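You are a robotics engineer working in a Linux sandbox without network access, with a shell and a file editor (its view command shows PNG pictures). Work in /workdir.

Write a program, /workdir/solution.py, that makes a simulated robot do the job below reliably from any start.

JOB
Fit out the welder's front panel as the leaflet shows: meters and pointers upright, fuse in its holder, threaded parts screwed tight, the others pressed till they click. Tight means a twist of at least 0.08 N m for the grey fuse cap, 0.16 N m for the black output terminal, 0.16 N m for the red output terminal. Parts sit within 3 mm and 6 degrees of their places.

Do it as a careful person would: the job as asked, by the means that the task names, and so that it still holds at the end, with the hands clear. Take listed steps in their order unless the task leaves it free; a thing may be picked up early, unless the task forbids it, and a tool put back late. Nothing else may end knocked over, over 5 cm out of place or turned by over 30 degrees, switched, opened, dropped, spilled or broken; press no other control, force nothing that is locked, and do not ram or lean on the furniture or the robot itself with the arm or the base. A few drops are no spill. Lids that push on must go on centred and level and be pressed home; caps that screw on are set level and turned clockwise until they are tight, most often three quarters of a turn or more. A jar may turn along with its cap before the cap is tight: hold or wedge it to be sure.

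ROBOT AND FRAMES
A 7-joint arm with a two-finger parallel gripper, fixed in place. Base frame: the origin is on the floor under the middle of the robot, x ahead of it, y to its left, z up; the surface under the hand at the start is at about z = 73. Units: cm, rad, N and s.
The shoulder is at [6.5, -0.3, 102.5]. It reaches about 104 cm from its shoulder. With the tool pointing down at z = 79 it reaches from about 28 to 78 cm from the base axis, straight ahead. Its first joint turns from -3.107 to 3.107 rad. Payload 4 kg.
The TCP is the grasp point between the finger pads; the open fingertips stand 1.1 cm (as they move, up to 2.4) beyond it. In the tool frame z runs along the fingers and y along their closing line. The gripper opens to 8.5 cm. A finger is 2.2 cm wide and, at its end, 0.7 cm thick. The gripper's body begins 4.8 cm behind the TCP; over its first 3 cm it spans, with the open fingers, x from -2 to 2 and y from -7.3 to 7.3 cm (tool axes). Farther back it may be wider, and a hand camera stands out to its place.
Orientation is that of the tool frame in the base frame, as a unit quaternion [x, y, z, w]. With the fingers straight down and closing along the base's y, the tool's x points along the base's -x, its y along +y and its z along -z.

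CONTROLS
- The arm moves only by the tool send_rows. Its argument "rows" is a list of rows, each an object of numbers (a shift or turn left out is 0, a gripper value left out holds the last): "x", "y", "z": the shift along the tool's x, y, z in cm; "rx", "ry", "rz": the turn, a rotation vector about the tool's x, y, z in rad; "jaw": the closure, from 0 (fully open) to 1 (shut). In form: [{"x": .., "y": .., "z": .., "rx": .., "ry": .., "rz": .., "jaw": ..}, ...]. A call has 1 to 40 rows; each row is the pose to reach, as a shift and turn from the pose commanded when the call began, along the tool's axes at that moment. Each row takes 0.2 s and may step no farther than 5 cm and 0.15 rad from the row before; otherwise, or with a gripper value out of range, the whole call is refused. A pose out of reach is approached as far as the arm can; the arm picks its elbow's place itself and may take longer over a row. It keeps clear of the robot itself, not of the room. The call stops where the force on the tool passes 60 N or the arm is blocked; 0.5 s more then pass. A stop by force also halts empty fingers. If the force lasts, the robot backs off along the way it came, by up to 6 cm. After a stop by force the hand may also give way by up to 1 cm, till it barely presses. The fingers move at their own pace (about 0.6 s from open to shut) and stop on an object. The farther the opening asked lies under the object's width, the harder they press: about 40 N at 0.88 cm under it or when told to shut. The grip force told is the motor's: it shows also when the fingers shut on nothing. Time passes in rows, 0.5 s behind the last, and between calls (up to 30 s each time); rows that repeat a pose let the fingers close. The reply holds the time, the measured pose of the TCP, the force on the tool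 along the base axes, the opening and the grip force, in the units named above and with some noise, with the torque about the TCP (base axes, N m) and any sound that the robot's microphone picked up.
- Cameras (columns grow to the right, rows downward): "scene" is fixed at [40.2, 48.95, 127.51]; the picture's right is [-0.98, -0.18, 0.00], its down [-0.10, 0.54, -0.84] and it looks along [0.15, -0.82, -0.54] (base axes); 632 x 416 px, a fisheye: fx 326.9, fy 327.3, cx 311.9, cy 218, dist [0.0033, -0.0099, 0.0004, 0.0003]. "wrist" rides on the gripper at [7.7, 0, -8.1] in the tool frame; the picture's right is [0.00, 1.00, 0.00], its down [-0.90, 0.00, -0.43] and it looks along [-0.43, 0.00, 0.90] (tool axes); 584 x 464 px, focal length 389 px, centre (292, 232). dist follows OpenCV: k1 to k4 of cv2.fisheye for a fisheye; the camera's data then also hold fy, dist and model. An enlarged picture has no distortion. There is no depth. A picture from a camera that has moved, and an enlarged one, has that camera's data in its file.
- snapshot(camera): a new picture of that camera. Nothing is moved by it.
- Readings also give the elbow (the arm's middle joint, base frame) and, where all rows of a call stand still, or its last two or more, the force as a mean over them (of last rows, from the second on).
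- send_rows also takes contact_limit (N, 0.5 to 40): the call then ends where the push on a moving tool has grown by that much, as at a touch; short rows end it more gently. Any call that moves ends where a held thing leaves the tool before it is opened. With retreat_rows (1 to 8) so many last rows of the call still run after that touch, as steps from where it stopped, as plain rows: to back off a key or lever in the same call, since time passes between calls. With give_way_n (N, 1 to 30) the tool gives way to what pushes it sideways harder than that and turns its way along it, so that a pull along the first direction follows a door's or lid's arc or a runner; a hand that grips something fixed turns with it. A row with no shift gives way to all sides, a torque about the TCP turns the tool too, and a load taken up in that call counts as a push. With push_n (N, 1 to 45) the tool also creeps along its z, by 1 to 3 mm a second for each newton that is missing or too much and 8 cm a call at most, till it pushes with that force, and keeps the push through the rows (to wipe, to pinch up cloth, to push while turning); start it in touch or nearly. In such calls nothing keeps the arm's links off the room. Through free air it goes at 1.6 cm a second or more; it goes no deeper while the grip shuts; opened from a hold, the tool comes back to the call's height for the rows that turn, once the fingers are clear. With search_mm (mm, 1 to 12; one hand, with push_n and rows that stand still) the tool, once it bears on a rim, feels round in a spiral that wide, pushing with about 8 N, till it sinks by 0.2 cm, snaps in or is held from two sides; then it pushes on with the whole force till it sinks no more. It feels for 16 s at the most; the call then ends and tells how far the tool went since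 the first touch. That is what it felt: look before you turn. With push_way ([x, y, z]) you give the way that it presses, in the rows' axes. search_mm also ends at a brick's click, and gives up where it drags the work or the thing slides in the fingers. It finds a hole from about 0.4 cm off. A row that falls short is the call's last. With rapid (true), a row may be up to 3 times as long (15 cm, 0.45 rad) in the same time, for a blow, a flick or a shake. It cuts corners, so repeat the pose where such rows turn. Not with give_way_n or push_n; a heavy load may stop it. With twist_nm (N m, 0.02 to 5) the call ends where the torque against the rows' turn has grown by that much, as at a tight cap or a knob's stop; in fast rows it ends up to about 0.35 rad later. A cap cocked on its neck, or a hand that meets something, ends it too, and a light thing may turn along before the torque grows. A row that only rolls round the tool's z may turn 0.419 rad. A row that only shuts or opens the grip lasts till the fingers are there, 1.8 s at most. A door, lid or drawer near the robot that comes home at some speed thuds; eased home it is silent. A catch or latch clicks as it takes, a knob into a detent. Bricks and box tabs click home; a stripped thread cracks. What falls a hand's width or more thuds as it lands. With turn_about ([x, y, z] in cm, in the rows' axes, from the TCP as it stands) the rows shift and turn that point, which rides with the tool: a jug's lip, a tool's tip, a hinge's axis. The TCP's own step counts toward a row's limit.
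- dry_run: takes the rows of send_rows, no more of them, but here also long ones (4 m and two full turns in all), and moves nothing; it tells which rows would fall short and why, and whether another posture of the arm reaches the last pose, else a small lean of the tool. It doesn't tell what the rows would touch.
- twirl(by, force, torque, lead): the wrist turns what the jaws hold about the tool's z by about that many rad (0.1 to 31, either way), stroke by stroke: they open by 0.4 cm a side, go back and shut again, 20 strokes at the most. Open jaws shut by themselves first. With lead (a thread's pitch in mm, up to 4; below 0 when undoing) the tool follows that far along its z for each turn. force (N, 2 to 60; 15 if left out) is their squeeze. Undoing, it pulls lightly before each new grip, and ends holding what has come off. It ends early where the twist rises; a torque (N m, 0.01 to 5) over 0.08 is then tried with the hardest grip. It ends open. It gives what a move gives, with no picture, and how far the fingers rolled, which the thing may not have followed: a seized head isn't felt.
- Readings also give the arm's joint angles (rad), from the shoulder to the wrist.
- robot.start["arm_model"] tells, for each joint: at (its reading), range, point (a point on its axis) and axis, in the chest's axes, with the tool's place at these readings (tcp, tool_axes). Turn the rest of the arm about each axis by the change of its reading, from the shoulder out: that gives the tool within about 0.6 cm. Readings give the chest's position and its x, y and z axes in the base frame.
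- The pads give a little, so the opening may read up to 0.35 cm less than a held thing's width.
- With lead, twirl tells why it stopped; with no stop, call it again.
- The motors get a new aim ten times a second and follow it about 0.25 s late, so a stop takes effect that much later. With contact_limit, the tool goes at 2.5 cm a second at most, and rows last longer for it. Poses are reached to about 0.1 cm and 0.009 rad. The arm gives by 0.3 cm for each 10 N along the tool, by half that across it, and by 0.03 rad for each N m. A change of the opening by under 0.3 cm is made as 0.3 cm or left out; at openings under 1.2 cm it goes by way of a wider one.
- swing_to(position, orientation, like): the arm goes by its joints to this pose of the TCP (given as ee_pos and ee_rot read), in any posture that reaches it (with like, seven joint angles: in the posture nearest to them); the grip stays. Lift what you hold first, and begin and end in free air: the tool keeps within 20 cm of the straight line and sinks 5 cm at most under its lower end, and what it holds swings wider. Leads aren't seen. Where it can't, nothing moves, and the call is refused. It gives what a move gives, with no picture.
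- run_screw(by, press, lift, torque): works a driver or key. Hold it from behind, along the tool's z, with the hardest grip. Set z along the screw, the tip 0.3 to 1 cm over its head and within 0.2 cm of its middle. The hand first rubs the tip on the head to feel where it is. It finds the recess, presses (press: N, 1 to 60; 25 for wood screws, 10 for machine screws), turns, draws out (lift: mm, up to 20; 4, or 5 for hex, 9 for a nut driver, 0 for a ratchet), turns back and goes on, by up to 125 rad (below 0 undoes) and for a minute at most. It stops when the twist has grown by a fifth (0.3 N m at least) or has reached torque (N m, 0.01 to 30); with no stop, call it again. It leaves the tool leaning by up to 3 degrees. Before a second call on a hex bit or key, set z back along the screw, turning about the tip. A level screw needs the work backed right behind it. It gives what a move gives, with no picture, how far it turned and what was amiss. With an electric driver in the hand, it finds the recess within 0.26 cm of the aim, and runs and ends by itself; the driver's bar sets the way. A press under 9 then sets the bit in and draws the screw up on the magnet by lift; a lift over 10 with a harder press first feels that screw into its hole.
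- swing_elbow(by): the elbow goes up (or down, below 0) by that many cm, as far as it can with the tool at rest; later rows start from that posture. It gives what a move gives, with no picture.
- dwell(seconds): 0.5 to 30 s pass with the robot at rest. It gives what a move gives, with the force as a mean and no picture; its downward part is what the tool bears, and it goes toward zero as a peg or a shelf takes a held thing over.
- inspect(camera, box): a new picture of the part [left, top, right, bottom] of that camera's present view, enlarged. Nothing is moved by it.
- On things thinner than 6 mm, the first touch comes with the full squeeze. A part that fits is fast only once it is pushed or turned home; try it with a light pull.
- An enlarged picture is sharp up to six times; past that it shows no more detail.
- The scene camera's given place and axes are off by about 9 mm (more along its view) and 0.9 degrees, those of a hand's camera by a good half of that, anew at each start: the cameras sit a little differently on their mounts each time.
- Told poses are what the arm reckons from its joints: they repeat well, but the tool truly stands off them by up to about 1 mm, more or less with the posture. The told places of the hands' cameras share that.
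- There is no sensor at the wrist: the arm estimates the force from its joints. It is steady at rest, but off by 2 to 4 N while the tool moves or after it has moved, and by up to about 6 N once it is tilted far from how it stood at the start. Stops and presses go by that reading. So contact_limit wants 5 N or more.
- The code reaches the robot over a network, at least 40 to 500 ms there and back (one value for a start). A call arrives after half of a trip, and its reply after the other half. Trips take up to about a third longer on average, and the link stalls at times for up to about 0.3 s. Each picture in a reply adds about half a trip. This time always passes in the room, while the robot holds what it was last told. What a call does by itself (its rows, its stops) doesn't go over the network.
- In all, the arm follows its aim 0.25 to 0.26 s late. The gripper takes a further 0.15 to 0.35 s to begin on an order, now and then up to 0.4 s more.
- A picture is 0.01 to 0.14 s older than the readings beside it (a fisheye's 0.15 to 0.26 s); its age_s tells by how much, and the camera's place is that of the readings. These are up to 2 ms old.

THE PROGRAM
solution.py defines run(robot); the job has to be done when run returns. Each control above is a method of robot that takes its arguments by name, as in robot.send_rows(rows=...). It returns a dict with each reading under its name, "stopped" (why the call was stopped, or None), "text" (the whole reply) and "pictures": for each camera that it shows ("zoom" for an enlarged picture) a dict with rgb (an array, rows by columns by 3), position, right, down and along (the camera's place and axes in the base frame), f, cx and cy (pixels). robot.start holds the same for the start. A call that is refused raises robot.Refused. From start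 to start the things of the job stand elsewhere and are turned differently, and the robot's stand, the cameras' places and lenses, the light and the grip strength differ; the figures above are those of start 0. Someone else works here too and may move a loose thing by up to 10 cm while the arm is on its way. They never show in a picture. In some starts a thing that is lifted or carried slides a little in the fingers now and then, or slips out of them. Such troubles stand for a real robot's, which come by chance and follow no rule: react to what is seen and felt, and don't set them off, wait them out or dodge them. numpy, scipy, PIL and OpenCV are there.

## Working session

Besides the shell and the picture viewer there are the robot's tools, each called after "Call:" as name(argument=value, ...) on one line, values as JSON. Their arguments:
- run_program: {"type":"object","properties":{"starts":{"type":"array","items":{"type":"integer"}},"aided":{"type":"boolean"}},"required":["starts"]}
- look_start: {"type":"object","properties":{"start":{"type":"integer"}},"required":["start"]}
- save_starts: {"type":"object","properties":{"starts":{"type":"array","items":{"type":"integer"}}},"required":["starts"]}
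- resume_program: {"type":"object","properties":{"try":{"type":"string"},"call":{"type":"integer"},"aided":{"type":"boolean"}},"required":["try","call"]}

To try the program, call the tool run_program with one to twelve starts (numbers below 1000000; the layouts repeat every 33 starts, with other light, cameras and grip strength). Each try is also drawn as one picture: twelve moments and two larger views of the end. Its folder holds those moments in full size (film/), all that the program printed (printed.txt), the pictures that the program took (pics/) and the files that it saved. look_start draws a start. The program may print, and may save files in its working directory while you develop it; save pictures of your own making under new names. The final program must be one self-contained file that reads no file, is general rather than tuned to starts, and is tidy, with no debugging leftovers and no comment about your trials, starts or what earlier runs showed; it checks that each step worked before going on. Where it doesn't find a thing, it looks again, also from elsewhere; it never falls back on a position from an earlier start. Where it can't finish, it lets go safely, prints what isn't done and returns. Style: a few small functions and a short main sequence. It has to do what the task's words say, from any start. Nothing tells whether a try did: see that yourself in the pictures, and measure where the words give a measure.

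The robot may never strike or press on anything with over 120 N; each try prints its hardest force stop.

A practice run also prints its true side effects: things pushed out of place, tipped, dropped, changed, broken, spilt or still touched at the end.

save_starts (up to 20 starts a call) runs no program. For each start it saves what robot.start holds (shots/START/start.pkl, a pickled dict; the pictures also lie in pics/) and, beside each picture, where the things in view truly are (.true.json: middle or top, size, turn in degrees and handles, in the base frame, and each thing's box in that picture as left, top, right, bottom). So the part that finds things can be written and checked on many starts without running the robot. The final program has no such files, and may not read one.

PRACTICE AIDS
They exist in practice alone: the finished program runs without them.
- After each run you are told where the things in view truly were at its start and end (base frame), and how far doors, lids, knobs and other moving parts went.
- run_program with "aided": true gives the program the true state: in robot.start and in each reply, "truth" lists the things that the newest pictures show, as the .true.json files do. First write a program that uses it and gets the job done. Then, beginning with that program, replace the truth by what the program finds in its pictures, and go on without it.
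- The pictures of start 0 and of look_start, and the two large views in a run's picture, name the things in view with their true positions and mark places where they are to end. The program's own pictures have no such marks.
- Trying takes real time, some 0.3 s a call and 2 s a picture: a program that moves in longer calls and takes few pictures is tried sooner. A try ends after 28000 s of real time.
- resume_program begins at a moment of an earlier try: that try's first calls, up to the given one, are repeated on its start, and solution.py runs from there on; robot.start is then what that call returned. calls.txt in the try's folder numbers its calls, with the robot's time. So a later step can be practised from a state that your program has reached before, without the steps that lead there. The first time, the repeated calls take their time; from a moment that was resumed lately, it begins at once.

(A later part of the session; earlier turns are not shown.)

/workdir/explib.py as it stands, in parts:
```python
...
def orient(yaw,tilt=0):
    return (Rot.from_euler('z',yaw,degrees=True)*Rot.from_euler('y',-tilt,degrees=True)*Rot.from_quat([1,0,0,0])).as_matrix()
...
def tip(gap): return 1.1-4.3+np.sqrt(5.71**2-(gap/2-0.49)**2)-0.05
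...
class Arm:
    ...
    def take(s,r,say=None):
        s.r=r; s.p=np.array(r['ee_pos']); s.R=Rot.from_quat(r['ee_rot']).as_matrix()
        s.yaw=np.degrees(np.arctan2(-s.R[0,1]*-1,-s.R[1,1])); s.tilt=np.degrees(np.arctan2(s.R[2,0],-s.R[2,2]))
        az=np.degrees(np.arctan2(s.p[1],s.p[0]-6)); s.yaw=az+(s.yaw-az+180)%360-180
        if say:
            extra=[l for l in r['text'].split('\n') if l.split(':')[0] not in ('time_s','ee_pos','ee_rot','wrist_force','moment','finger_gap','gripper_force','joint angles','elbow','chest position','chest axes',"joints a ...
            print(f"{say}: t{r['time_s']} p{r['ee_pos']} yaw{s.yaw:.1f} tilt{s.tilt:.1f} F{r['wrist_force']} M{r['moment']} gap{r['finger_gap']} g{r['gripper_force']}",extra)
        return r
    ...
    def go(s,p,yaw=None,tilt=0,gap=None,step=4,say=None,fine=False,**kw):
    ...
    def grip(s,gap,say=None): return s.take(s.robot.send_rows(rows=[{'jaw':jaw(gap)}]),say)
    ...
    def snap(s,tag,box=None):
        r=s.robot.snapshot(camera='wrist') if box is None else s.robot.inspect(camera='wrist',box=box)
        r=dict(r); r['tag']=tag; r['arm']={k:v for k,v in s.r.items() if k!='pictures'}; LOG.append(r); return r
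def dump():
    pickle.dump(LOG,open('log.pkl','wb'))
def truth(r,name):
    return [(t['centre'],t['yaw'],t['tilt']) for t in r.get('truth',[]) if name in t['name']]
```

```bash
cd /workdir; cat $(ls -d runs/*|tail -1)/printed.txt | cut -c1-420
```

```text
pre: t9.8 p[34.95, -4.84, 78.97] yaw0.0 tilt0.1 F[0.0, 0.2, -0.8] M[-0.01, 0.06, 0.08] gap8.51 g0.1 []
touch 8.5: t15.9 p[35.12, -5.01, 74.08] yaw0.1 tilt0.1 F[0.5, 0.0, 0.4] M[-0.08, 0.1, 0.09] gap8.51 g0.1 ["stopped in row 28: the force on the tool changed by as much as was asked; the commanded pose now lies on the row's line, as far along as the tool got"]
dwell: t17.0 p[35.11, -5.02, 74.08] yaw0.1 tilt0.1 F[0.4, -0.2, 0.0] M[-0.07, 0.1, 0.09] gap8.51 g0.8 ['mean force: [0.44, -0.12, 0.07]']
pre: t19.3 p[35.05, -4.93, 79.02] yaw-0.0 tilt-0.1 F[-0.3, -1.5, -1.3] M[0.03, -0.24, 0.03] gap5.0 g0.0 []
touch 5: t24.3 p[35.09, -5.04, 75.08] yaw0.0 tilt-0.1 F[0.3, -0.7, 0.6] M[-0.05, -0.06, 0.24] gap5.03 g0.0 ["stopped in row 22: the force on the tool changed by as much as was asked; the commanded pose now lies on the row's line, as far along as the tool got"]
dwell: t25.4 p[35.08, -5.04, 75.08] yaw0.0 tilt-0.1 F[0.3, -0.8, 0.4] M[-0.06, -0.06, 0.24] gap5.03 g0.1 ['mean force: [0.37, -0.75, 0.42]']
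pre: t27.4 p[35.02, -5.01, 79.02] yaw-0.5 tilt-0.2 F[-1.7, -1.5, -0.2] M[-0.02, -0.21, 0.04] gap2.52 g0.1 []
touch 2.5: t32.1 p[35.09, -5.01, 75.4] yaw0.0 tilt-0.2 F[-0.2, -2.0, 0.3] M[0.16, -0.08, 0.13] gap2.52 g0.1 ["stopped in row 20: the force on the tool changed by as much as was asked; the commanded pose now lies on the row's line, as far along as the tool got"]
dwell: t33.2 p[35.08, -5.01, 75.4] yaw0.0 tilt-0.2 F[-0.2, -1.9, 0.0] M[0.14, -0.08, 0.14] gap2.52 g0.0 ['mean force: [-0.19, -1.96, 0.05]']
pre: t35.3 p[34.99, -5.0, 78.99] yaw0.1 tilt-0.2 F[0.2, -0.3, -1.1] M[-0.14, -0.04, 0.1] gap0.0 g27.9 []
touch 0: t40.0 p[35.0, -5.01, 75.38] yaw0.1 tilt-0.2 F[0.9, -0.3, 0.4] M[-0.09, 0.17, 0.15] gap0.0 g28.3 ["stopped in row 20: the force on the tool changed by as much as was asked; the commanded pose now lies on the row's line, as far along as the tool got"]
dwell: t41.1 p[35.0, -5.01, 75.38] yaw0.1 tilt-0.2 F[0.8, -0.4, 0.2] M[-0.08, 0.17, 0.15] gap0.0 g28.8 ['mean force: [0.82, -0.31, 0.22]']
above: t47.6 p[64.52, 23.08, 80.77] yaw-0.3 tilt0.5 F[-0.2, -1.0, 0.2] M[0.0, -0.26, 0.17] gap3.0 g0.2 []
above: t48.6 p[64.43, 23.04, 80.65] yaw0.1 tilt-0.1 F[0.2, -0.2, -0.2] M[0.02, -0.15, 0.27] gap3.0 g0.1 []
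at: t49.4 p[64.52, 23.01, 78.2] yaw0.1 tilt0.1 F[-0.8, -0.8, -0.6] M[-0.07, -0.3, 0.02] gap3.0 g0.1 []
at: t50.4 p[64.38, 23.03, 78.14] yaw0.1 tilt-0.0 F[-0.8, -0.2, -0.8] M[-0.11, -0.18, 0.13] gap3.0 g0.0 []
at: t51.4 p[64.38, 23.03, 78.14] yaw0.1 tilt-0.0 F[-0.8, -0.1, -0.8] M[-0.12, -0.18, 0.13] gap3.0 g0.1 []
grip: t52.5 p[64.38, 23.02, 78.14] yaw-0.2 tilt0.0 F[-0.5, -0.2, -0.8] M[-0.05, -0.28, 0.17] gap1.04 g37.4 ['mean force: [-0.58, -0.24, -0.85]']
lift: t53.7 p[64.47, 23.06, 88.02] yaw-0.2 tilt-0.1 F[0.6, -1.3, -1.8] M[0.06, -0.01, 0.09] gap1.04 g37.2 []
[([64.7, 23.1, 84.8], -175.0, 1)] aim [64.44 23.04]
over: t56.8 p[49.12, 2.42, 83.4] yaw-0.1 tilt-0.1 F[-0.1, 0.4, -0.7] M[-0.09, -0.07, 0.15] gap1.0 g38.0 []
over: t57.8 p[49.16, 2.27, 83.52] yaw-0.1 tilt-0.0 F[-0.7, -1.2, -0.8] M[0.13, -0.16, -0.03] gap1.0 g37.4 []
over: t58.8 p[49.19, 2.42, 83.41] yaw-0.1 tilt-0.1 F[-0.6, -1.1, 0.1] M[0.06, -0.18, 0.28] gap1.0 g37.8 []
push: t66.7 p[48.82, 2.52, 80.53] yaw-0.2 tilt0.3 F[-0.4, 0.0, 0.8] M[0.0, -0.01, 0.16] gap1.0 g37.8 ['mean force: [0.11, -0.43, 5.87]', 'the tool went since the first touch: [-0.4, 0.11, -2.4]', 'stopped in row 2: it sank and bears again, or is held from two sides; the commanded pose is now the measured one']
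[([49.1, 2.5, 77.3], -176.0, 2)]
open: t67.8 p[48.81, 2.52, 80.52] yaw-0.2 tilt0.3 F[-0.5, -0.1, 0.0] M[-0.01, -0.01, 0.16] gap2.0 g0.1 ['mean force: [-0.42, -0.12, 0.13]']
[([49.1, 2.5, 77.3], -176.0, 0)] [-0.122, 0.494, -0.253, 1.815, 0.161, 0.848, -0.211]
above: t72.5 p[39.88, -14.07, 78.88] yaw0.3 tilt0.0 F[0.5, -0.2, -1.0] M[-0.01, -0.09, 0.17] gap4.48 g0.0 []
above: t73.4 p[39.86, -14.07, 79.0] yaw-0.2 tilt0.0 F[0.2, -0.8, -0.6] M[0.13, 0.01, 0.09] gap4.48 g0.1 []
above: t74.4 p[39.79, -14.07, 78.87] yaw0.3 tilt-0.0 F[-1.1, 0.0, -0.7] M[-0.03, -0.15, 0.15] gap4.48 g0.0 []
at: t75.2 p[39.82, -14.02, 76.43] yaw-0.2 tilt-0.1 F[0.6, -0.2, -1.3] M[-0.12, -0.17, 0.19] gap4.48 g0.1 []
at: t76.2 p[39.85, -14.03, 76.48] yaw-0.2 tilt0.0 F[0.3, -0.5, -1.2] M[-0.06, -0.2, 0.16] gap4.48 g0.2 []
at: t77.2 p[39.88, -14.12, 76.27] yaw0.3 tilt0.1 F[1.7, -0.1, -0.9] M[-0.11, 0.24, 0.22] gap4.48 g0.0 []
grip: t78.8 p[39.88, -14.12, 76.27] yaw0.3 tilt0.1 F[1.7, -0.1, -0.9] M[-0.11, 0.24, 0.22] gap2.48 g38.0 ['mean force: [1.75, -0.06, -0.85]']
lift: t80.0 p[39.75, -14.04, 88.11] yaw-0.1 tilt0.3 F[1.3, 0.1, 0.3] M[-0.18, 0.16, -0.01] gap2.48 g37.7 []
[([39.9, -14.1, 86.1], 167.0, 0)] aim [ 39.84 -14.06]
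over: t82.9 p[49.15, 2.3, 83.42] yaw0.3 tilt-0.2 F[-1.3, -0.3, -0.1] M[-0.21, -0.19, 0.22] gap2.48 g37.0 []
over: t83.9 p[49.2, 2.42, 83.35] yaw0.0 tilt0.1 F[-0.7, -0.1, -0.5] M[0.06, -0.03, 0.2] gap2.48 g37.9 []
over: t84.9 p[49.13, 2.41, 83.42] yaw0.0 tilt0.1 F[-0.7, 0.3, -1.0] M[-0.04, -0.27, 0.1] gap2.48 g37.2 []
push: t95.2 p[48.98, 2.49, 80.65] yaw-0.2 tilt-0.3 F[0.4, -0.6, 0.9] M[-0.15, 0.02, 0.38] gap2.48 g37.4 ['mean force: [-0.32, -0.61, 6.22]', 'the tool went since the first touch: [-0.12, 0.02, -0.34]', 'stopped in row 2: it sank and bears again, or is held from two sides; the commanded pose is now the measured one']
[([49.1, 2.5, 78.7], 166.0, 0)]
twirl: t143.8 p[49.07, 2.47, 80.33] yaw-148.0 tilt-0.2 F[0.7, 0.4, 0.4] M[-0.22, -0.15, 0.2] gap3.77 g0.1 ['mean force: [0.66, 0.53, 0.38]', 'fingers rolled: 12.008', 'strokes: 5']
open: t145.1 p[49.07, 2.47, 80.33] yaw-148.0 tilt-0.2 F[0.7, 0.4, 0.4] M[-0.21, -0.13, 0.2] gap3.44 g0.1 ['mean force: [0.73, 0.41, 0.36]']
[([49.1, 2.5, 78.3], -161.0, 0)] [0.572, 0.571, 0.768, 1.827, -0.483, 0.944, -2.175]
above: t152.9 p[46.73, -17.18, 79.59] yaw0.1 tilt-0.1 F[-0.1, 0.2, -0.9] M[-0.25, -0.03, 0.06] gap5.85 g0.1 []
above: t153.9 p[46.81, -17.31, 79.57] yaw0.1 tilt0.5 F[-0.6, -1.1, -1.6] M[-0.02, -0.25, 0.23] gap5.85 g0.1 []
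above: t154.9 p[46.69, -17.28, 79.58] yaw-0.3 tilt-0.1 F[0.0, 0.5, -1.4] M[-0.12, -0.16, 0.11] gap5.85 g0.0 []
at: t155.7 p[46.68, -17.24, 77.09] yaw0.1 tilt-0.1 F[0.2, -0.4, -0.5] M[-0.07, -0.05, 0.23] gap5.85 g0.0 []
at: t156.7 p[46.78, -17.24, 77.06] yaw0.1 tilt-0.1 F[0.3, 0.1, -0.5] M[-0.13, 0.04, 0.2] gap5.85 g0.0 []
at: t157.6 p[46.78, -17.24, 77.07] yaw0.1 tilt-0.1 F[0.4, 0.0, -0.4] M[-0.12, 0.05, 0.2] gap5.85 g0.0 []
grip: t159.3 p[46.79, -17.28, 77.1] yaw0.1 tilt0.0 F[0.7, -0.3, -0.7] M[-0.07, 0.05, 0.14] gap3.77 g37.6 ['mean force: [0.48, -0.28, -0.57]']
lift: t160.7 p[46.63, -17.17, 88.0] yaw-0.3 tilt0.0 F[0.9, -0.4, -1.6] M[-0.01, 0.08, 0.18] gap3.77 g37.3 []
[([46.7, -17.2, 85.5], 81.0, 1)] aim [ 46.74 -17.26]
over: t163.3 p[44.24, -2.68, 81.41] yaw0.0 tilt0.1 F[-1.3, -0.5, -2.0] M[-0.09, -0.26, 0.14] gap3.77 g37.5 []
over: t164.3 p[44.25, -2.52, 81.52] yaw0.1 tilt-0.0 F[-0.7, -1.3, -1.5] M[0.19, -0.28, -0.06] gap3.77 g37.1 []
over: t165.3 p[44.29, -2.63, 81.46] yaw0.1 tilt-0.3 F[-0.2, -1.8, -2.0] M[0.3, -0.22, 0.19] gap3.77 g38.2 []
push: t183.6 p[44.3, -2.53, 80.07] yaw-0.1 tilt-0.2 F[-0.9, -3.5, 10.1] M[-0.19, -0.34, 0.32] gap3.74 g37.1 ['mean force: [-1.03, 0.97, 6.04]', 'the tool went since the first touch: [0.0, 0.02, -0.05]']
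[([44.4, -2.5, 77.6], 80.0, 0)]
twirl: t234.4 p[44.39, -2.55, 79.78] yaw-147.4 tilt0.5 F[0.9, -0.6, -0.9] M[0.07, -0.05, 0.06] gap5.55 g0.1 ['mean force: [0.8, -0.7, -1.71]', 'fingers rolled: 12.008', 'strokes: 5']
open: t235.3 p[44.39, -2.55, 79.78] yaw-147.4 tilt0.5 F[0.9, -0.6, -0.9] M[0.09, -0.05, 0.07] gap4.85 g0.1 ['mean force: [0.95, -0.57, -0.88]']
[([44.4, -2.5, 77.2], 112.0, 0)] [0.574, 0.511, 0.897, 1.983, -0.51, 0.89, -1.976]
above: t246.2 p[57.76, -21.35, 79.34] yaw111.1 tilt-0.2 F[0.9, 0.8, 0.0] M[-0.35, -0.2, 0.22] gap7.25 g0.2 []
above: t247.2 p[57.73, -21.36, 79.39] yaw111.1 tilt0.3 F[0.1, -0.9, -2.4] M[0.02, 0.06, 0.21] gap7.25 g0.1 []
at: t248.0 p[57.76, -21.36, 77.01] yaw111.2 tilt0.2 F[0.5, 0.9, -1.5] M[-0.29, 0.02, 0.01] gap7.25 g0.0 []
at: t249.0 p[57.72, -21.32, 76.87] yaw110.6 tilt-0.2 F[0.4, 0.6, -1.7] M[-0.14, 0.04, 0.24] gap7.25 g0.2 []
at: t250.0 p[57.72, -21.35, 76.89] yaw111.1 tilt0.0 F[0.2, -0.3, -0.7] M[-0.06, 0.03, 0.19] gap7.25 g0.1 []
grip: t252.1 p[57.71, -21.35, 76.91] yaw111.1 tilt-0.1 F[-0.1, -0.4, -0.7] M[-0.07, 0.09, 0.17] gap5.22 g37.6 ['mean force: [-0.01, -0.34, -0.65]']
lift: t253.4 p[57.77, -21.34, 88.08] yaw111.1 tilt0.2 F[0.2, -0.6, -1.4] M[0.01, 0.14, 0.17] gap5.22 g37.7 []
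[([57.8, -21.3, 85.7], 111.0, 0)] aim [ 57.74 -21.36]
over: t260.5 p[64.6, -2.12, 81.28] yaw-90.1 tilt-0.3 F[0.0, -2.3, 0.3] M[0.21, -0.16, 0.03] gap5.22 g37.5 []
over: t261.5 p[64.55, -2.2, 81.37] yaw-90.2 tilt0.2 F[0.6, -2.1, -0.6] M[0.13, -0.04, 0.03] gap5.22 g37.6 []
over: t262.5 p[64.54, -2.21, 81.21] yaw-90.2 tilt0.2 F[1.7, -1.8, -0.2] M[0.11, 0.01, 0.13] gap5.22 g37.6 []
push: t266.3 p[64.69, -2.07, 79.09] yaw-90.2 tilt-0.5 F[0.1, 1.1, 0.9] M[-0.14, -0.25, 0.23] gap5.22 g37.7 ['mean force: [-1.03, -0.1, 6.9]', 'the tool went since the first touch: [0.12, 0.08, -1.78]', 'heard: snap', 'stopped in row 2: it sank and bears again, or is held from two sides; the commanded pose is now the measured one']
[([64.7, -2.1, 76.7], -91.0, 0)]
open: t267.7 p[64.68, -2.08, 79.08] yaw-90.2 tilt-0.5 F[-0.6, 0.2, 0.4] M[-0.07, -0.16, 0.2] gap6.29 g0.1 ['mean force: [-0.44, 0.43, 0.54]']
[([64.7, -2.1, 76.7], -91.0, 0)] [0.225, 0.829, 0.534, 1.22, -0.417, 1.196, -1.258]
real 115.52919292449951
```

```bash
cd /workdir
cat > sh.py <<'E'
import sys,pickle,cv2,numpy as np
def sheet(ims,name='view/a.jpg',cols=4,size=(440,350),labels=None):
    out=[]
    for k,i in enumerate(ims):
        i=cv2.resize(np.ascontiguousarray(i[:,:,::-1]),size,interpolation=cv2.INTER_AREA)
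        if labels: cv2.putText(i,str(labels[k]),(4,16),0,0.5,(0,0,0),3); cv2.putText(i,str(labels[k]),(4,16),0,0.5,(0,255,255),1)
        out.append(i)
    out+=[np.zeros_like(out[0])]*(-len(out)%cols)
    cv2.imwrite(name,np.vstack([np.hstack(out[r:r+cols]) for r in range(0,len(out),cols)]),[1,88])
if __name__=='__main__':
    L=pickle.load(open(f'runs/{sys.argv[1]}/log.pkl','rb'))
    L=[l for l in L if any(k in l['tag'] for k in sys.argv[2:])]
    sheet([list(l['pictures'].values())[0]['rgb'] for l in L],labels=[l['tag'] for l in L])
E
python3 sh.py 008_start1 held over
```

```text
(no output)
```

View /workdir/view/a.jpg

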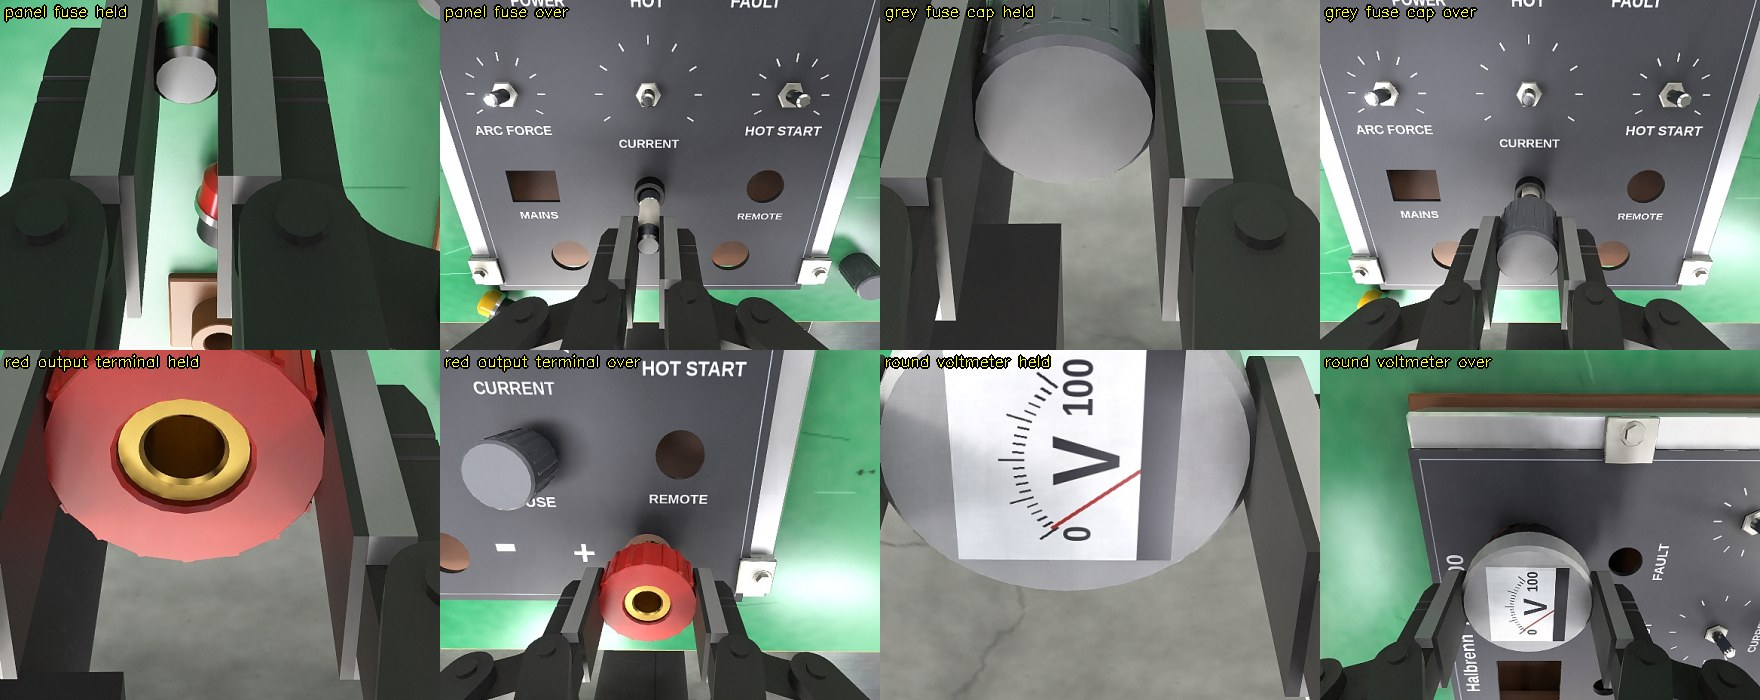

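```bash
cd /workdir; tail -3 runs/008_start1/calls.txt; cat explib.py > solution.py; cat >> solution.py <<'E'
import json
OFF=np.array([-0.14,-0.08])
def hole(u,v): return np.array([55.35+v,2.40-u])
T={'amm':(61.6,32.6),'red light':(48.8,22.3),'rocker':(73.3,19.6),'recep':(58.9,15.6),'orange':(60.1,-28.4),'blue':(45.1,-29.1)}
def run(robot):
    a=Arm(robot)
    def pick(name,width,tiph,yaw,c=None):
        c=np.array(T[name])+OFF if c is None else c; z=73+tiph+tip(width)
        a.go([*a.p[:2],88]); a.go([*c,88],yaw,gap=width+2); a.go([*c,z+2.5],yaw); a.go([*c,z],yaw)
        a.grip(0,'grip '+name); a.go([*c,88],yaw); r=a.snap(name+' held',[152,215,432,437])
    def push(name,h,z,yaw,n,mm):
        a.go([*h,88],yaw); a.go([*h,z+0.4],yaw,say='over'); a.snap(name+' over')
        a.take(robot.send_rows(rows=[{}]*2,push_n=n,search_mm=mm),'push'); print(truth(a.snap(name+' in'),name))
    def pull(): 
        a.take(robot.send_rows(rows=[{'z':-0.05*k} for k in range(1,7)],contact_limit=6),'pull')
        a.take(robot.dwell(seconds=0.5),'dwell')
    def leave(name,w):
        a.grip(w+1); a.go([*a.p[:2],88]); print(truth(a.snap(name+' left'),name),a.r['joint angles'])
    for name,h,w,z,tq in (('grey',hole(0,-6.4),2.5,80.33,0.12),('red output',hole(5,-11.1),3.8,79.78,0.24)):
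        a.go([*h,88],0,gap=w+1.2); a.go([*h,z],0)
        a.take(robot.twirl(by=12,force=20,torque=tq,lead=2),'twirl'); print(truth(a.snap(name+' in'),name))
        a.take(robot.twirl(by=2,force=20,torque=tq,lead=2),'twirl'); leave(name,w)
    pick('amm',4.8,2.05,-7); push('amm',hole(-4.6,9.2),77+2.05+tip(4.8),-90,25,3); pull(); leave('amm',4.8)
    # light: yaw -12 is foot->top
    c=np.array([*(np.array(T['red light'])+OFF),74.1]); R=orient(-12,-36); ax=np.array([np.cos(np.radians(-12)),np.sin(np.radians(-12)),-0.105])
    g=c+0.45*ax; p=g-R[:,2]*1.75
    a.go([*p[:2],88],-12,-36,gap=4); a.go(p-3*R[:,2],-12,-36); a.go(p,-12,-36,say='at light',contact_limit=10); a.grip(0,'grip light'); pg=a.p.copy(); Rg=a.R.copy()
    a.go([*p[:2],88],-12,-36); print(truth(a.snap('light held',[152,215,432,437]),'red pilot'))
    foot=Rg.T@(c-1.4*ax-pg); R2=orient(30,60); spot=np.array([56,26.,73])
    a.go(spot-R2@foot+[0,0,8],30,60,say='carry'); print(a.r['joint angles']); print(truth(a.snap('light held2',[152,215,432,437]),'red pilot'))
    a.go(spot-R2@foot+[0,0,0.6],30,60); a.go(spot-R2@foot-[0,0,0.3],30,60,step=0.1,contact_limit=5,say='set'); print(spot-R2@foot); print(truth(a.snap('light down'),'red pilot'))
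    a.grip(4); a.go(a.p-4*R2[:,2],30,60); a.go([*a.p[:2],88],30,60); a.go([56,26,88],0); t=truth(a.snap('light stood'),'red pilot'); print(t)
    pick('red pilot',2.2,1.5,0,np.array(t[0][0][:2])+OFF); push('red pilot',hole(4.6,4.4),77+1.5+2.4,0,25,3); leave('red pilot',2.2)
    pick('rocker',2.5,1.7,-22); push('rocker',hole(-6.4,-6.2),77+1.7+2.4,90,25,3); leave('rocker',2.5)
    pick('recep',2.8,1.6,-11); push('recep',hole(6.4,-6.2),77+1.6+2.4,0,25,3); leave('recep',2.8)
    pick('orange',3.8,0.4,-7); push('orange',hole(0,-1.2),78.6+0.4+2.3,-90,25,3); pull(); leave('orange',3.8)
    pick('blue',2.4,0.4,-36); push('blue',hole(6.8,-1.2),78.6+0.4+2.4,70,25,3); a.go(a.p,90,say='turn',twist_nm=0.1); leave('blue',2.4)
    a.go([60,0,100],0,10,gap=8.5); a.snap('end')
    dump()
E
```

```text
100 267.7 s send_rows
101 268.9 s send_rows
102 268.9 s snapshot
```

Call:
resume_program(try="008_start1", call=101, aided=true)

```text
start 1: the program ran to its end; ended at 527 s after 129 calls; force stops 0; side effects: none; picture: runs/009_start1/film.png
truly, at the start (base frame, cm): panel fuse middle [64.6, 23.1, 74.9], turned -175.0 degrees; square ammeter middle [61.6, 32.6, 74.5], turned -7.0 degrees; round voltmeter middle [57.9, -21.3, 74.5], turned 111.0 degrees; green pilot light middle [68.7, -21.6, 74.1], turned -83.0 degrees; yellow pilot light middle [36.6, 15.2, 74.1], turned 62.0 degrees; red pilot light middle [48.8, 22.3, 74.1], turned -12.0 degrees; large orange knob middle [60.1, -28.4, 74.0], turned -7.0 degrees; small blue knob middle [45.1, -29.1, 74.0], turned 144.0 degrees; small blue knob middle [37.1, -26.3, 74.0], turned 46.0 degrees; red mains rocker middle [73.3, 19.6, 74.5], turned 158.0 degrees; remote receptacle middle [58.9, 15.6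, 74.3], turned 139.0 degrees; grey fuse cap middle [40.0, -14.0, 74.3], turned 166.0 degrees; black output terminal middle [70.2, 37.0, 74.6], turned -111.0 degrees; red output terminal middle [46.9, -17.2, 74.6], turned 81.0 degrees; fuse stand middle [42.0, 22.5, 73.8], turned -90.0 degrees
truly, at the end (base frame, cm): square ammeter middle [64.7, 7.1, 76.7], turned -90.0 degrees; round voltmeter middle [64.7, -2.1, 76.7], turned -91.0 degrees; green pilot light middle [68.7, -21.6, 74.1], turned -83.0 degrees; yellow pilot light middle [36.6, 15.2, 74.1], turned 62.0 degrees; red pilot light middle [59.9, -2.1, 77.2], turned -149.0 degrees; large orange knob middle [54.3, 2.5, 78.2], turned -90.0 degrees; small blue knob middle [54.3, -4.3, 78.2], turned -108.0 degrees; small blue knob middle [37.1, -26.3, 74.0], turned 46.0 degrees; red mains rocker middle [49.3, 8.9, 76.9], turned -90.0 degrees; remote receptacle middle [58.9, 15.6, 74.3], turned 139.0 degrees; grey fuse cap middle [49.1, 2.5, 78.3], turned 170.0 degrees; black output terminal middle [70.2, 37.0, 74.6], turned -111.0 degrees; red output terminal middle [44.4, -2.5, 77.0], turned 85.0 degrees; panel leaflet middle [88.1, -6.9, 86.3], turned -103.0 degrees; fuse stand middle [42.0, 22.5, 73.8], turned -90.0 degrees
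2 p[49.17, -4.03, 81.29] yaw0.1 tilt-0.1 F[0.8, 0.4, -0.4] M[-0.14, 0.02, 0.37] gap0.0 g26.7 []
push: t472.5 p[48.99, -3.58, 79.38] yaw-0.0 tilt0.2 F[0.0, -2.7, 8.4] M[-0.04, -0.02, 0.17] gap0.0 g26.8 ['mean force: [-0.49, -2.18, 7.36]', 'the tool went since the first touch: [-0.21, 0.41, 0.0]']
[([58.9, 15.6, 74.3], 139.0, 0)]
[([58.9, 15.6, 74.3], 139.0, 0)] [0.223, 0.504, 0.436, 1.831, -0.276, 0.864, 0.347]
grip orange: t482.3 p[59.93, -28.47, 75.59] yaw-6.9 tilt0.1 F[0.1, 0.0, 0.1] M[-0.01, 0.03, 0.16] gap3.81 g37.5 ['mean force: [0.12, -0.02, 0.15]']
over: t487.8 p[54.22, 2.33, 81.65] yaw-90.1 tilt-0.2 F[-0.7, -0.7, -0.7] M[-0.03, -0.29, 0.2] gap3.81 g37.6 []
push: t492.0 p[54.29, 2.62, 79.8] yaw-90.0 tilt-0.1 F[0.2, 0.7, 1.2] M[-0.17, -0.24, 0.2] gap3.81 g37.0 ['mean force: [-0.7, 0.27, 8.65]', 'the tool went since the first touch: [0.02, 0.16, -1.22]', 'heard: snap', 'stopped in row 2: it sank and bears again, or is held from two sides; the commanded pose is now the measured one']
[([54.3, 2.5, 78.2], -90.0, 0)]
pull: t494.2 p[54.29, 2.61, 79.8] yaw-90.0 tilt-0.1 F[-0.9, 0.2, -1.1] M[-0.17, -0.2, 0.21] gap3.81 g38.2 ["stopped in row 6: the force on the tool changed by as much as was asked; the commanded pose now lies on the row's line, as far along as the tool got"]
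dwell: t495.3 p[54.29, 2.61, 79.8] yaw-90.0 tilt-0.1 F[-0.7, 0.2, -0.3] M[-0.18, -0.21, 0.21] gap3.81 g37.6 ['mean force: [-0.8, 0.15, -0.5]']
[([54.3, 2.5, 78.2], -90.0, 0)] [0.567, 0.691, 0.845, 1.651, -0.579, 1.061, -1.119]
grip blue: t504.2 p[44.98, -29.15, 75.89] yaw-35.7 tilt0.4 F[0.3, -1.1, -0.4] M[0.0, -0.16, 0.02] gap2.41 g37.6 ['mean force: [0.34, -1.09, -0.4]']
over: t510.6 p[54.21, -4.49, 81.8] yaw70.2 tilt-0.4 F[1.5, -0.3, 0.8] M[-0.13, 0.19, 0.2] gap2.41 g37.8 []
push: t520.2 p[54.27, -4.35, 80.08] yaw70.0 tilt-0.7 F[1.1, 0.6, 0.9] M[0.02, -0.07, 0.25] gap2.41 g37.7 ['mean force: [0.52, 1.09, 7.43]', 'the tool went since the first touch: [0.06, 0.05, -0.11]', 'heard: snap', 'stopped in row 2: it sank and bears again, or is held from two sides; the commanded pose is now the measured one']
[([54.3, -4.3, 78.2], -110.0, 0), ([37.1, -26.3, 74.0], 46.0, 0)]
turn: t521.2 p[54.27, -4.36, 80.08] yaw71.2 tilt-0.9 F[-0.3, -0.5, 0.1] M[-0.06, -0.27, 0.3] gap2.41 g37.8 ['stopped in row 2: the torque grew by the amount asked; the commanded pose is now the measured one']
[([54.3, -4.3, 78.2], -108.0, 0), ([37.1, -26.3, 74.0], 46.0, 0)] [-0.058, 0.583, 0.052, 1.623, -0.031, 0.937, 1.361]
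```

```bash
cd /workdir; cat $(ls -d runs/*|tail -1)/printed.txt | cut -c1-420 | sed 's/the commanded pose.*//'
```

```text
twirl: t285.7 p[49.05, 2.5, 80.36] yaw-31.0 tilt-0.1 F[0.7, -0.8, -0.8] M[0.03, 0.02, 0.14] gap3.77 g0.1 ['mean force: [0.7, -0.83, -0.79]', 'fingers rolled: 0.384', 'strokes: 2', 'stopped: the twist at the wrist rose to the torque asked for']
[([49.1, 2.5, 78.3], 168.0, 0)]
twirl: t297.4 p[49.06, 2.49, 80.38] yaw-34.1 tilt-0.1 F[-0.1, -1.1, 0.8] M[0.01, -0.18, 0.18] gap3.77 g0.1 ['mean force: [-0.14, -1.13, 0.81]', 'fingers rolled: 0.035', 'strokes: 2', 'stopped: the twist at the wrist rose to the torque asked for']
[([49.1, 2.5, 78.3], 170.0, 0)] [0.276, 0.487, 0.318, 1.822, -0.201, 0.86, -0.457]
twirl: t334.8 p[44.36, -2.52, 79.6] yaw-146.0 tilt-0.3 F[0.8, -1.2, -0.2] M[0.15, 0.05, 0.25] gap5.62 g0.0 ['mean force: [0.82, -1.23, -0.28]', 'fingers rolled: 6.301', 'strokes: 4', 'stopped: the twist at the wrist rose to the torque asked for']
[([44.4, -2.5, 77.0], 88.0, 0)]
twirl: t347.4 p[44.38, -2.5, 79.61] yaw-148.7 tilt-0.4 F[0.6, -1.9, -1.4] M[0.21, -0.03, -0.06] gap5.55 g0.0 ['mean force: [0.73, -1.8, -1.21]', 'fingers rolled: 0.017', 'strokes: 2', 'stopped: the twist at the wrist rose to the torque asked for']
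[([44.4, -2.5, 77.0], 85.0, 0)] [0.614, 0.532, 0.965, 1.986, -0.553, 0.911, -1.953]
grip amm: t358.9 p[61.48, 32.45, 77.16] yaw-7.0 tilt0.0 F[0.7, -1.0, -0.9] M[0.04, 0.04, 0.16] gap4.81 g38.0 ['mean force: [0.7, -1.04, -0.54]']
over: t364.3 p[64.5, 7.03, 81.64] yaw-90.0 tilt0.2 F[0.7, 0.6, -0.1] M[-0.24, -0.05, 0.04] gap4.81 g37.6 []
push: t369.3 p[64.68, 7.21, 79.37] yaw-90.3 tilt0.1 F[1.3, -0.5, 0.5] M[-0.11, -0.05, 0.23] gap4.81 g37.0 ['mean force: [-0.68, -0.52, 6.6]', 'the tool went since the first touch: [0.15, 0.15, -1.78]', 'heard: snap', 'stopped in row 2: it sank and bears again, or is held from two sides; 
[([64.7, 7.1, 76.7], -90.0, 0)]
pull: t371.5 p[64.68, 7.21, 79.37] yaw-90.3 tilt0.1 F[0.2, -0.1, -0.6] M[-0.11, -0.05, 0.25] gap4.81 g38.0 ["stopped in row 6: the force on the tool changed by as much as was asked; 
dwell: t372.6 p[64.68, 7.21, 79.37] yaw-90.3 tilt0.1 F[0.5, 0.0, 0.3] M[-0.11, -0.04, 0.24] gap4.81 g37.5 ['mean force: [0.36, -0.08, 0.01]']
[([64.7, 7.1, 76.7], -90.0, 0)] [0.394, 0.852, 0.572, 1.189, -0.445, 1.227, -1.407]
at light: t381.7 p[50.1, 21.9, 75.47] yaw-12.0 tilt-35.8 F[1.6, -1.9, 0.3] M[0.12, -0.04, -0.04] gap4.0 g0.0 []
grip light: t382.9 p[50.13, 21.97, 75.6] yaw-12.1 tilt-35.8 F[2.3, 0.0, 2.6] M[0.03, 0.02, -0.16] gap2.18 g38.1 ['mean force: [2.0, -0.79, 1.59]']
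[([48.7, 22.2, 86.4], -10.0, 97)]
carry: t388.9 p[54.55, 25.24, 83.74] yaw30.2 tilt60.1 F[0.9, 1.7, -1.7] M[-0.12, -0.18, 0.01] gap2.18 g37.2 []
[0.504, 0.845, 0.103, 2.412, 0.127, -1.169, -0.073]
[([56.0, 26.1, 82.5], -150.0, 0)]
set: t392.5 p[54.6, 25.24, 75.63] yaw29.9 tilt59.9 F[-0.5, 1.5, 0.9] M[-0.09, -0.12, 0.08] gap2.18 g37.3 []
[54.54792155 25.23443968 75.73696699]
[([56.0, 26.1, 74.4], -150.0, 1)]
[([56.0, 26.1, 74.4], -150.0, 0)]
grip red pilot: t404.4 p[55.84, 26.01, 76.94] yaw0.0 tilt-0.2 F[0.3, -0.1, -0.6] M[-0.16, -0.04, 0.12] gap1.96 g37.6 ['mean force: [0.26, -0.16, -0.59]']
over: t409.1 p[59.77, -2.23, 81.25] yaw-0.1 tilt0.2 F[-0.2, -1.2, -1.3] M[0.04, -0.03, 0.27] gap1.96 g38.3 []
push: t420.4 p[59.67, -2.1, 79.73] yaw0.5 tilt1.9 F[0.2, -0.6, 1.1] M[0.28, 0.11, 0.23] gap1.96 g38.5 ['mean force: [-0.25, 1.56, 6.74]', 'the tool went since the first touch: [-0.09, 0.08, -0.12]', 'heard: snap', 'stopped in row 2: it sank and bears again, or is held from two sides; 
[([59.9, -2.1, 77.2], -149.0, 1)]
[([59.9, -2.1, 77.2], -149.0, 0)] [0.202, 0.707, 0.428, 1.436, -0.318, 1.065, 0.297]
grip rocker: t430.0 p[73.13, 19.55, 76.98] yaw-22.4 tilt0.2 F[0.9, -1.3, -1.6] M[0.2, -0.08, 0.23] gap2.63 g37.8 ['mean force: [0.82, -1.43, -1.55]']
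over: t436.1 p[49.16, 8.85, 81.49] yaw89.9 tilt0.0 F[0.1, -1.0, -0.1] M[-0.09, -0.03, 0.25] gap2.59 g38.3 []
push: t439.3 p[49.28, 8.81, 79.37] yaw89.9 tilt0.0 F[-0.1, -2.4, 1.2] M[0.1, -0.25, 0.19] gap2.59 g37.7 ['mean force: [-0.42, -1.76, 7.66]', 'the tool went since the first touch: [0.04, -0.03, -1.48]', 'heard: snap', 'stopped in row 2: it sank and bears again, or is held from two sides; 
[([49.3, 8.9, 76.9], -90.0, 0)]
[([49.3, 8.9, 76.9], -90.0, 0)] [0.23, 0.499, 0.045, 1.78, -0.028, 0.86, 1.396]
grip recep: t450.1 p[58.91, 15.45, 77.97] yaw-11.3 tilt0.1 F[-2.0, -2.4, 18.2] M[-0.06, 0.28, -0.02] gap0.0 g28.3 ['mean force: [-9.09, -11.2, 23.05]']
over: t454.2 p[49.17, -4.03, 81.29] yaw0.1 tilt-0.1 F[0.8, 0.4, -0.4] M[-0.14, 0.02, 0.37] gap0.0 g26.7 []
push: t472.5 p[48.99, -3.58, 79.38] yaw-0.0 tilt0.2 F[0.0, -2.7, 8.4] M[-0.04, -0.02, 0.17] gap0.0 g26.8 ['mean force: [-0.49, -2.18, 7.36]', 'the tool went since the first touch: [-0.21, 0.41, 0.0]']
[([58.9, 15.6, 74.3], 139.0, 0)]
[([58.9, 15.6, 74.3], 139.0, 0)] [0.223, 0.504, 0.436, 1.831, -0.276, 0.864, 0.347]
grip orange: t482.3 p[59.93, -28.47, 75.59] yaw-6.9 tilt0.1 F[0.1, 0.0, 0.1] M[-0.01, 0.03, 0.16] gap3.81 g37.5 ['mean force: [0.12, -0.02, 0.15]']
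over: t487.8 p[54.22, 2.33, 81.65] yaw-90.1 tilt-0.2 F[-0.7, -0.7, -0.7] M[-0.03, -0.29, 0.2] gap3.81 g37.6 []
push: t492.0 p[54.29, 2.62, 79.8] yaw-90.0 tilt-0.1 F[0.2, 0.7, 1.2] M[-0.17, -0.24, 0.2] gap3.81 g37.0 ['mean force: [-0.7, 0.27, 8.65]', 'the tool went since the first touch: [0.02, 0.16, -1.22]', 'heard: snap', 'stopped in row 2: it sank and bears again, or is held from two sides; 
[([54.3, 2.5, 78.2], -90.0, 0)]
pull: t494.2 p[54.29, 2.61, 79.8] yaw-90.0 tilt-0.1 F[-0.9, 0.2, -1.1] M[-0.17, -0.2, 0.21] gap3.81 g38.2 ["stopped in row 6: the force on the tool changed by as much as was asked; 
dwell: t495.3 p[54.29, 2.61, 79.8] yaw-90.0 tilt-0.1 F[-0.7, 0.2, -0.3] M[-0.18, -0.21, 0.21] gap3.81 g37.6 ['mean force: [-0.8, 0.15, -0.5]']
[([54.3, 2.5, 78.2], -90.0, 0)] [0.567, 0.691, 0.845, 1.651, -0.579, 1.061, -1.119]
grip blue: t504.2 p[44.98, -29.15, 75.89] yaw-35.7 tilt0.4 F[0.3, -1.1, -0.4] M[0.0, -0.16, 0.02] gap2.41 g37.6 ['mean force: [0.34, -1.09, -0.4]']
over: t510.6 p[54.21, -4.49, 81.8] yaw70.2 tilt-0.4 F[1.5, -0.3, 0.8] M[-0.13, 0.19, 0.2] gap2.41 g37.8 []
push: t520.2 p[54.27, -4.35, 80.08] yaw70.0 tilt-0.7 F[1.1, 0.6, 0.9] M[0.02, -0.07, 0.25] gap2.41 g37.7 ['mean force: [0.52, 1.09, 7.43]', 'the tool went since the first touch: [0.06, 0.05, -0.11]', 'heard: snap', 'stopped in row 2: it sank and bears again, or is held from two sides; 
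[([54.3, -4.3, 78.2], -110.0, 0), ([37.1, -26.3, 74.0], 46.0, 0)]
turn: t521.2 p[54.27, -4.36, 80.08] yaw71.2 tilt-0.9 F[-0.3, -0.5, 0.1] M[-0.06, -0.27, 0.3] gap2.41 g37.8 ['stopped in row 2: the torque grew by the amount asked; 
[([54.3, -4.3, 78.2], -108.0, 0), ([37.1, -26.3, 74.0], 46.0, 0)] [-0.058, 0.583, 0.052, 1.623, -0.031, 0.937, 1.361]
```

```bash
cd /workdir
cat explib.py > solution.py; cat >> solution.py <<'E'
def hole(u,v): return np.array([55.35+v,2.40-u])
def run(robot):
    a=Arm(robot)
    for name,h,w,z,tq in (('grey',hole(0,-6.4),2.5,80.33,0.12),('red output',hole(5,-11.1),3.8,79.78,0.24)):
        a.go([*h,88],40,gap=w+1.2); a.go([*h,z],40)
        a.take(robot.twirl(by=12,force=20,torque=tq,lead=2),'twirl'); print(truth(a.snap(name+' in'),name))
        a.grip(0,'grip'); print(truth(a.snap(name+' in'),name))
        for k in range(8):
            r=a.take(robot.send_rows(rows=[{'rz':0.01},{'rz':0.02},{'rz':0.03}]))
            print(round(a.yaw,1),r['moment'][2],truth(a.snap(name+' in',[280,280,320,320]),name),'crack' in r['text'])
        a.grip(w+1); print(truth(a.snap(name+' in'),name))
        for t in (2,3,4,6,9):
            a.take(robot.twirl(by=1.5,force=20,torque=t*tq/1.5,lead=2),f'twirl {t*tq/1.5:.2f}'); print(truth(a.snap(name+' in'),name))
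        a.go([*a.p[:2],88])
E
```

```text
(no output)
```

Call:
resume_program(try="008_start1", call=101, aided=true)

```text
start 1: the program ran to its end; ended at 388 s after 70 calls; force stops 0; side effects: none; picture: runs/010_start1/film.png
truly, at the start (base frame, cm): panel fuse middle [64.6, 23.1, 74.9], turned -175.0 degrees; square ammeter middle [61.6, 32.6, 74.5], turned -7.0 degrees; round voltmeter middle [57.9, -21.3, 74.5], turned 111.0 degrees; green pilot light middle [68.7, -21.6, 74.1], turned -83.0 degrees; yellow pilot light middle [36.6, 15.2, 74.1], turned 62.0 degrees; red pilot light middle [48.8, 22.3, 74.1], turned -12.0 degrees; large orange knob middle [60.1, -28.4, 74.0], turned -7.0 degrees; small blue knob middle [45.1, -29.1, 74.0], turned 144.0 degrees; small blue knob middle [37.1, -26.3, 74.0], turned 46.0 degrees; red mains rocker middle [73.3, 19.6, 74.5], turned 158.0 degrees; remote receptacle middle [58.9, 15.6, 74.3], turned 139.0 degrees; grey fuse cap middle [40.0, -14.0, 74.3], turned 166.0 degrees; black output terminal middle [70.2, 37.0, 74.6], turned -111.0 degrees; red output terminal middle [46.9, -17.2, 74.6], turned 81.0 degrees; fuse stand middle [42.0, 22.5, 73.8], turned -90.0 degrees
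truly, at the end (base frame, cm): square ammeter middle [61.6, 32.6, 74.5], turned -7.0 degrees; round voltmeter middle [64.7, -2.1, 76.7], turned -91.0 degrees; green pilot light middle [68.7, -21.6, 74.1], turned -83.0 degrees; yellow pilot light middle [36.6, 15.2, 74.1], turned 62.0 degrees; large orange knob middle [60.1, -28.4, 74.0], turned -7.0 degrees; small blue knob middle [45.1, -29.1, 74.0], turned 144.0 degrees; small blue knob middle [37.1, -26.3, 74.0], turned 46.0 degrees; red mains rocker middle [73.3, 19.6, 74.5], turned 158.0 degrees; remote receptacle middle [58.9, 15.6, 74.3], turned 139.0 degrees; grey fuse cap middle [49.1, 2.5, 78.3], turned 167.0 degrees; black output terminal middle [70.2, 37.0, 74.6], turned -111.0 degrees; red output terminal middle [44.4, -2.5, 77.2], turned 112.0 degrees; fuse stand middle [42.0, 22.5, 73.8], turned -90.0 degrees; panel leaflet middle [88.1, -6.9, 86.3], turned -103.0 degrees
 -0.59, -0.45]', 'fingers rolled: 1.501', 'strokes: 2']
[([49.1, 2.5, 78.3], 167.0, 0)]
twirl 0.72: t355.1 p[49.11, 2.47, 80.37] yaw160.3 tilt-0.3 F[0.2, 0.6, -1.2] M[-0.2, -0.16, 0.11] gap3.77 g0.1 ['mean force: [0.23, 0.45, -1.28]', 'fingers rolled: 1.501', 'strokes: 2']
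[([49.1, 2.5, 78.3], 167.0, 0)]
twirl: t362.2 p[46.94, 0.23, 87.9] yaw112.3 tilt-0.1 F[0.2, -0.3, 0.7] M[-0.01, -0.05, 0.12] gap0.0 g27.6 ['mean force: [0.2, -0.25, 0.75]', 'fingers rolled: 0.0', 'strokes: 0', 'stopped: the jaws are shut, and hold nothing']
[([44.4, -2.5, 77.2], 112.0, 0)]
grip: t363.1 p[46.94, 0.23, 87.9] yaw112.3 tilt-0.1 F[0.2, -0.2, 0.8] M[-0.03, -0.04, 0.12] gap0.0 g27.7 ['mean force: [0.21, -0.27, 0.73]']
[([44.4, -2.5, 77.2], 112.0, 0)]
111.8 -0.02 [([44.4, -2.5, 77.2], 112.0, 0)] False
111.3 0.17 [([44.4, -2.5, 77.2], 112.0, 0)] False
110.4 0.12 [([44.4, -2.5, 77.2], 112.0, 0)] False
109.8 0.1 [([44.4, -2.5, 77.2], 112.0, 0)] False
109.3 0.16 [([44.4, -2.5, 77.2], 112.0, 0)] False
108.2 0.2 [([44.4, -2.5, 77.2], 112.0, 0)] False
107.7 0.18 [([44.4, -2.5, 77.2], 112.0, 0)] False
107.2 -0.01 [([44.4, -2.5, 77.2], 112.0, 0)] False
[([44.4, -2.5, 77.2], 112.0, 0)]
twirl 0.32: t378.1 p[45.52, -0.85, 87.81] yaw106.8 tilt0.9 F[0.4, -1.9, -0.9] M[0.22, 0.09, 0.19] gap0.0 g29.4 ['mean force: [0.42, -1.93, -0.88]', 'fingers rolled: 0.0', 'strokes: 0', 'stopped: the jaws are shut, and hold nothing']
[([44.4, -2.5, 77.2], 112.0, 0)]
twirl 0.48: t380.3 p[45.52, -0.85, 87.81] yaw106.8 tilt0.9 F[0.3, -1.9, -0.9] M[0.22, 0.08, 0.19] gap0.0 g29.0 ['mean force: [0.39, -1.91, -0.89]', 'fingers rolled: 0.0', 'strokes: 0', 'stopped: the jaws are shut, and hold nothing']
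[([44.4, -2.5, 77.2], 112.0, 0)]
twirl 0.64: t382.5 p[45.52, -0.84, 87.81] yaw106.8 tilt0.9 F[0.4, -2.0, -0.9] M[0.23, 0.09, 0.18] gap0.0 g29.5 ['mean force: [0.4, -1.91, -0.86]', 'fingers rolled: 0.0', 'strokes: 0', 'stopped: the jaws are shut, and hold nothing']
[([44.4, -2.5, 77.2], 112.0, 0)]
twirl 0.96: t384.7 p[45.52, -0.85, 87.81] yaw106.8 tilt0.9 F[0.4, -1.9, -0.8] M[0.22, 0.09, 0.18] gap0.0 g29.1 ['mean force: [0.4, -1.91, -0.82]', 'fingers rolled: 0.0', 'strokes: 0', 'stopped: the jaws are shut, and hold nothing']
[([44.4, -2.5, 77.2], 112.0, 0)]
twirl 1.44: t386.9 p[45.52, -0.85, 87.81] yaw106.8 tilt0.9 F[0.4, -1.9, -0.8] M[0.23, 0.09, 0.19] gap0.0 g29.1 ['mean force: [0.42, -1.89, -0.79]', 'fingers rolled: 0.0', 'strokes: 0', 'stopped: the jaws are shut, and hold nothing']
[([44.4, -2.5, 77.2], 112.0, 0)]
```

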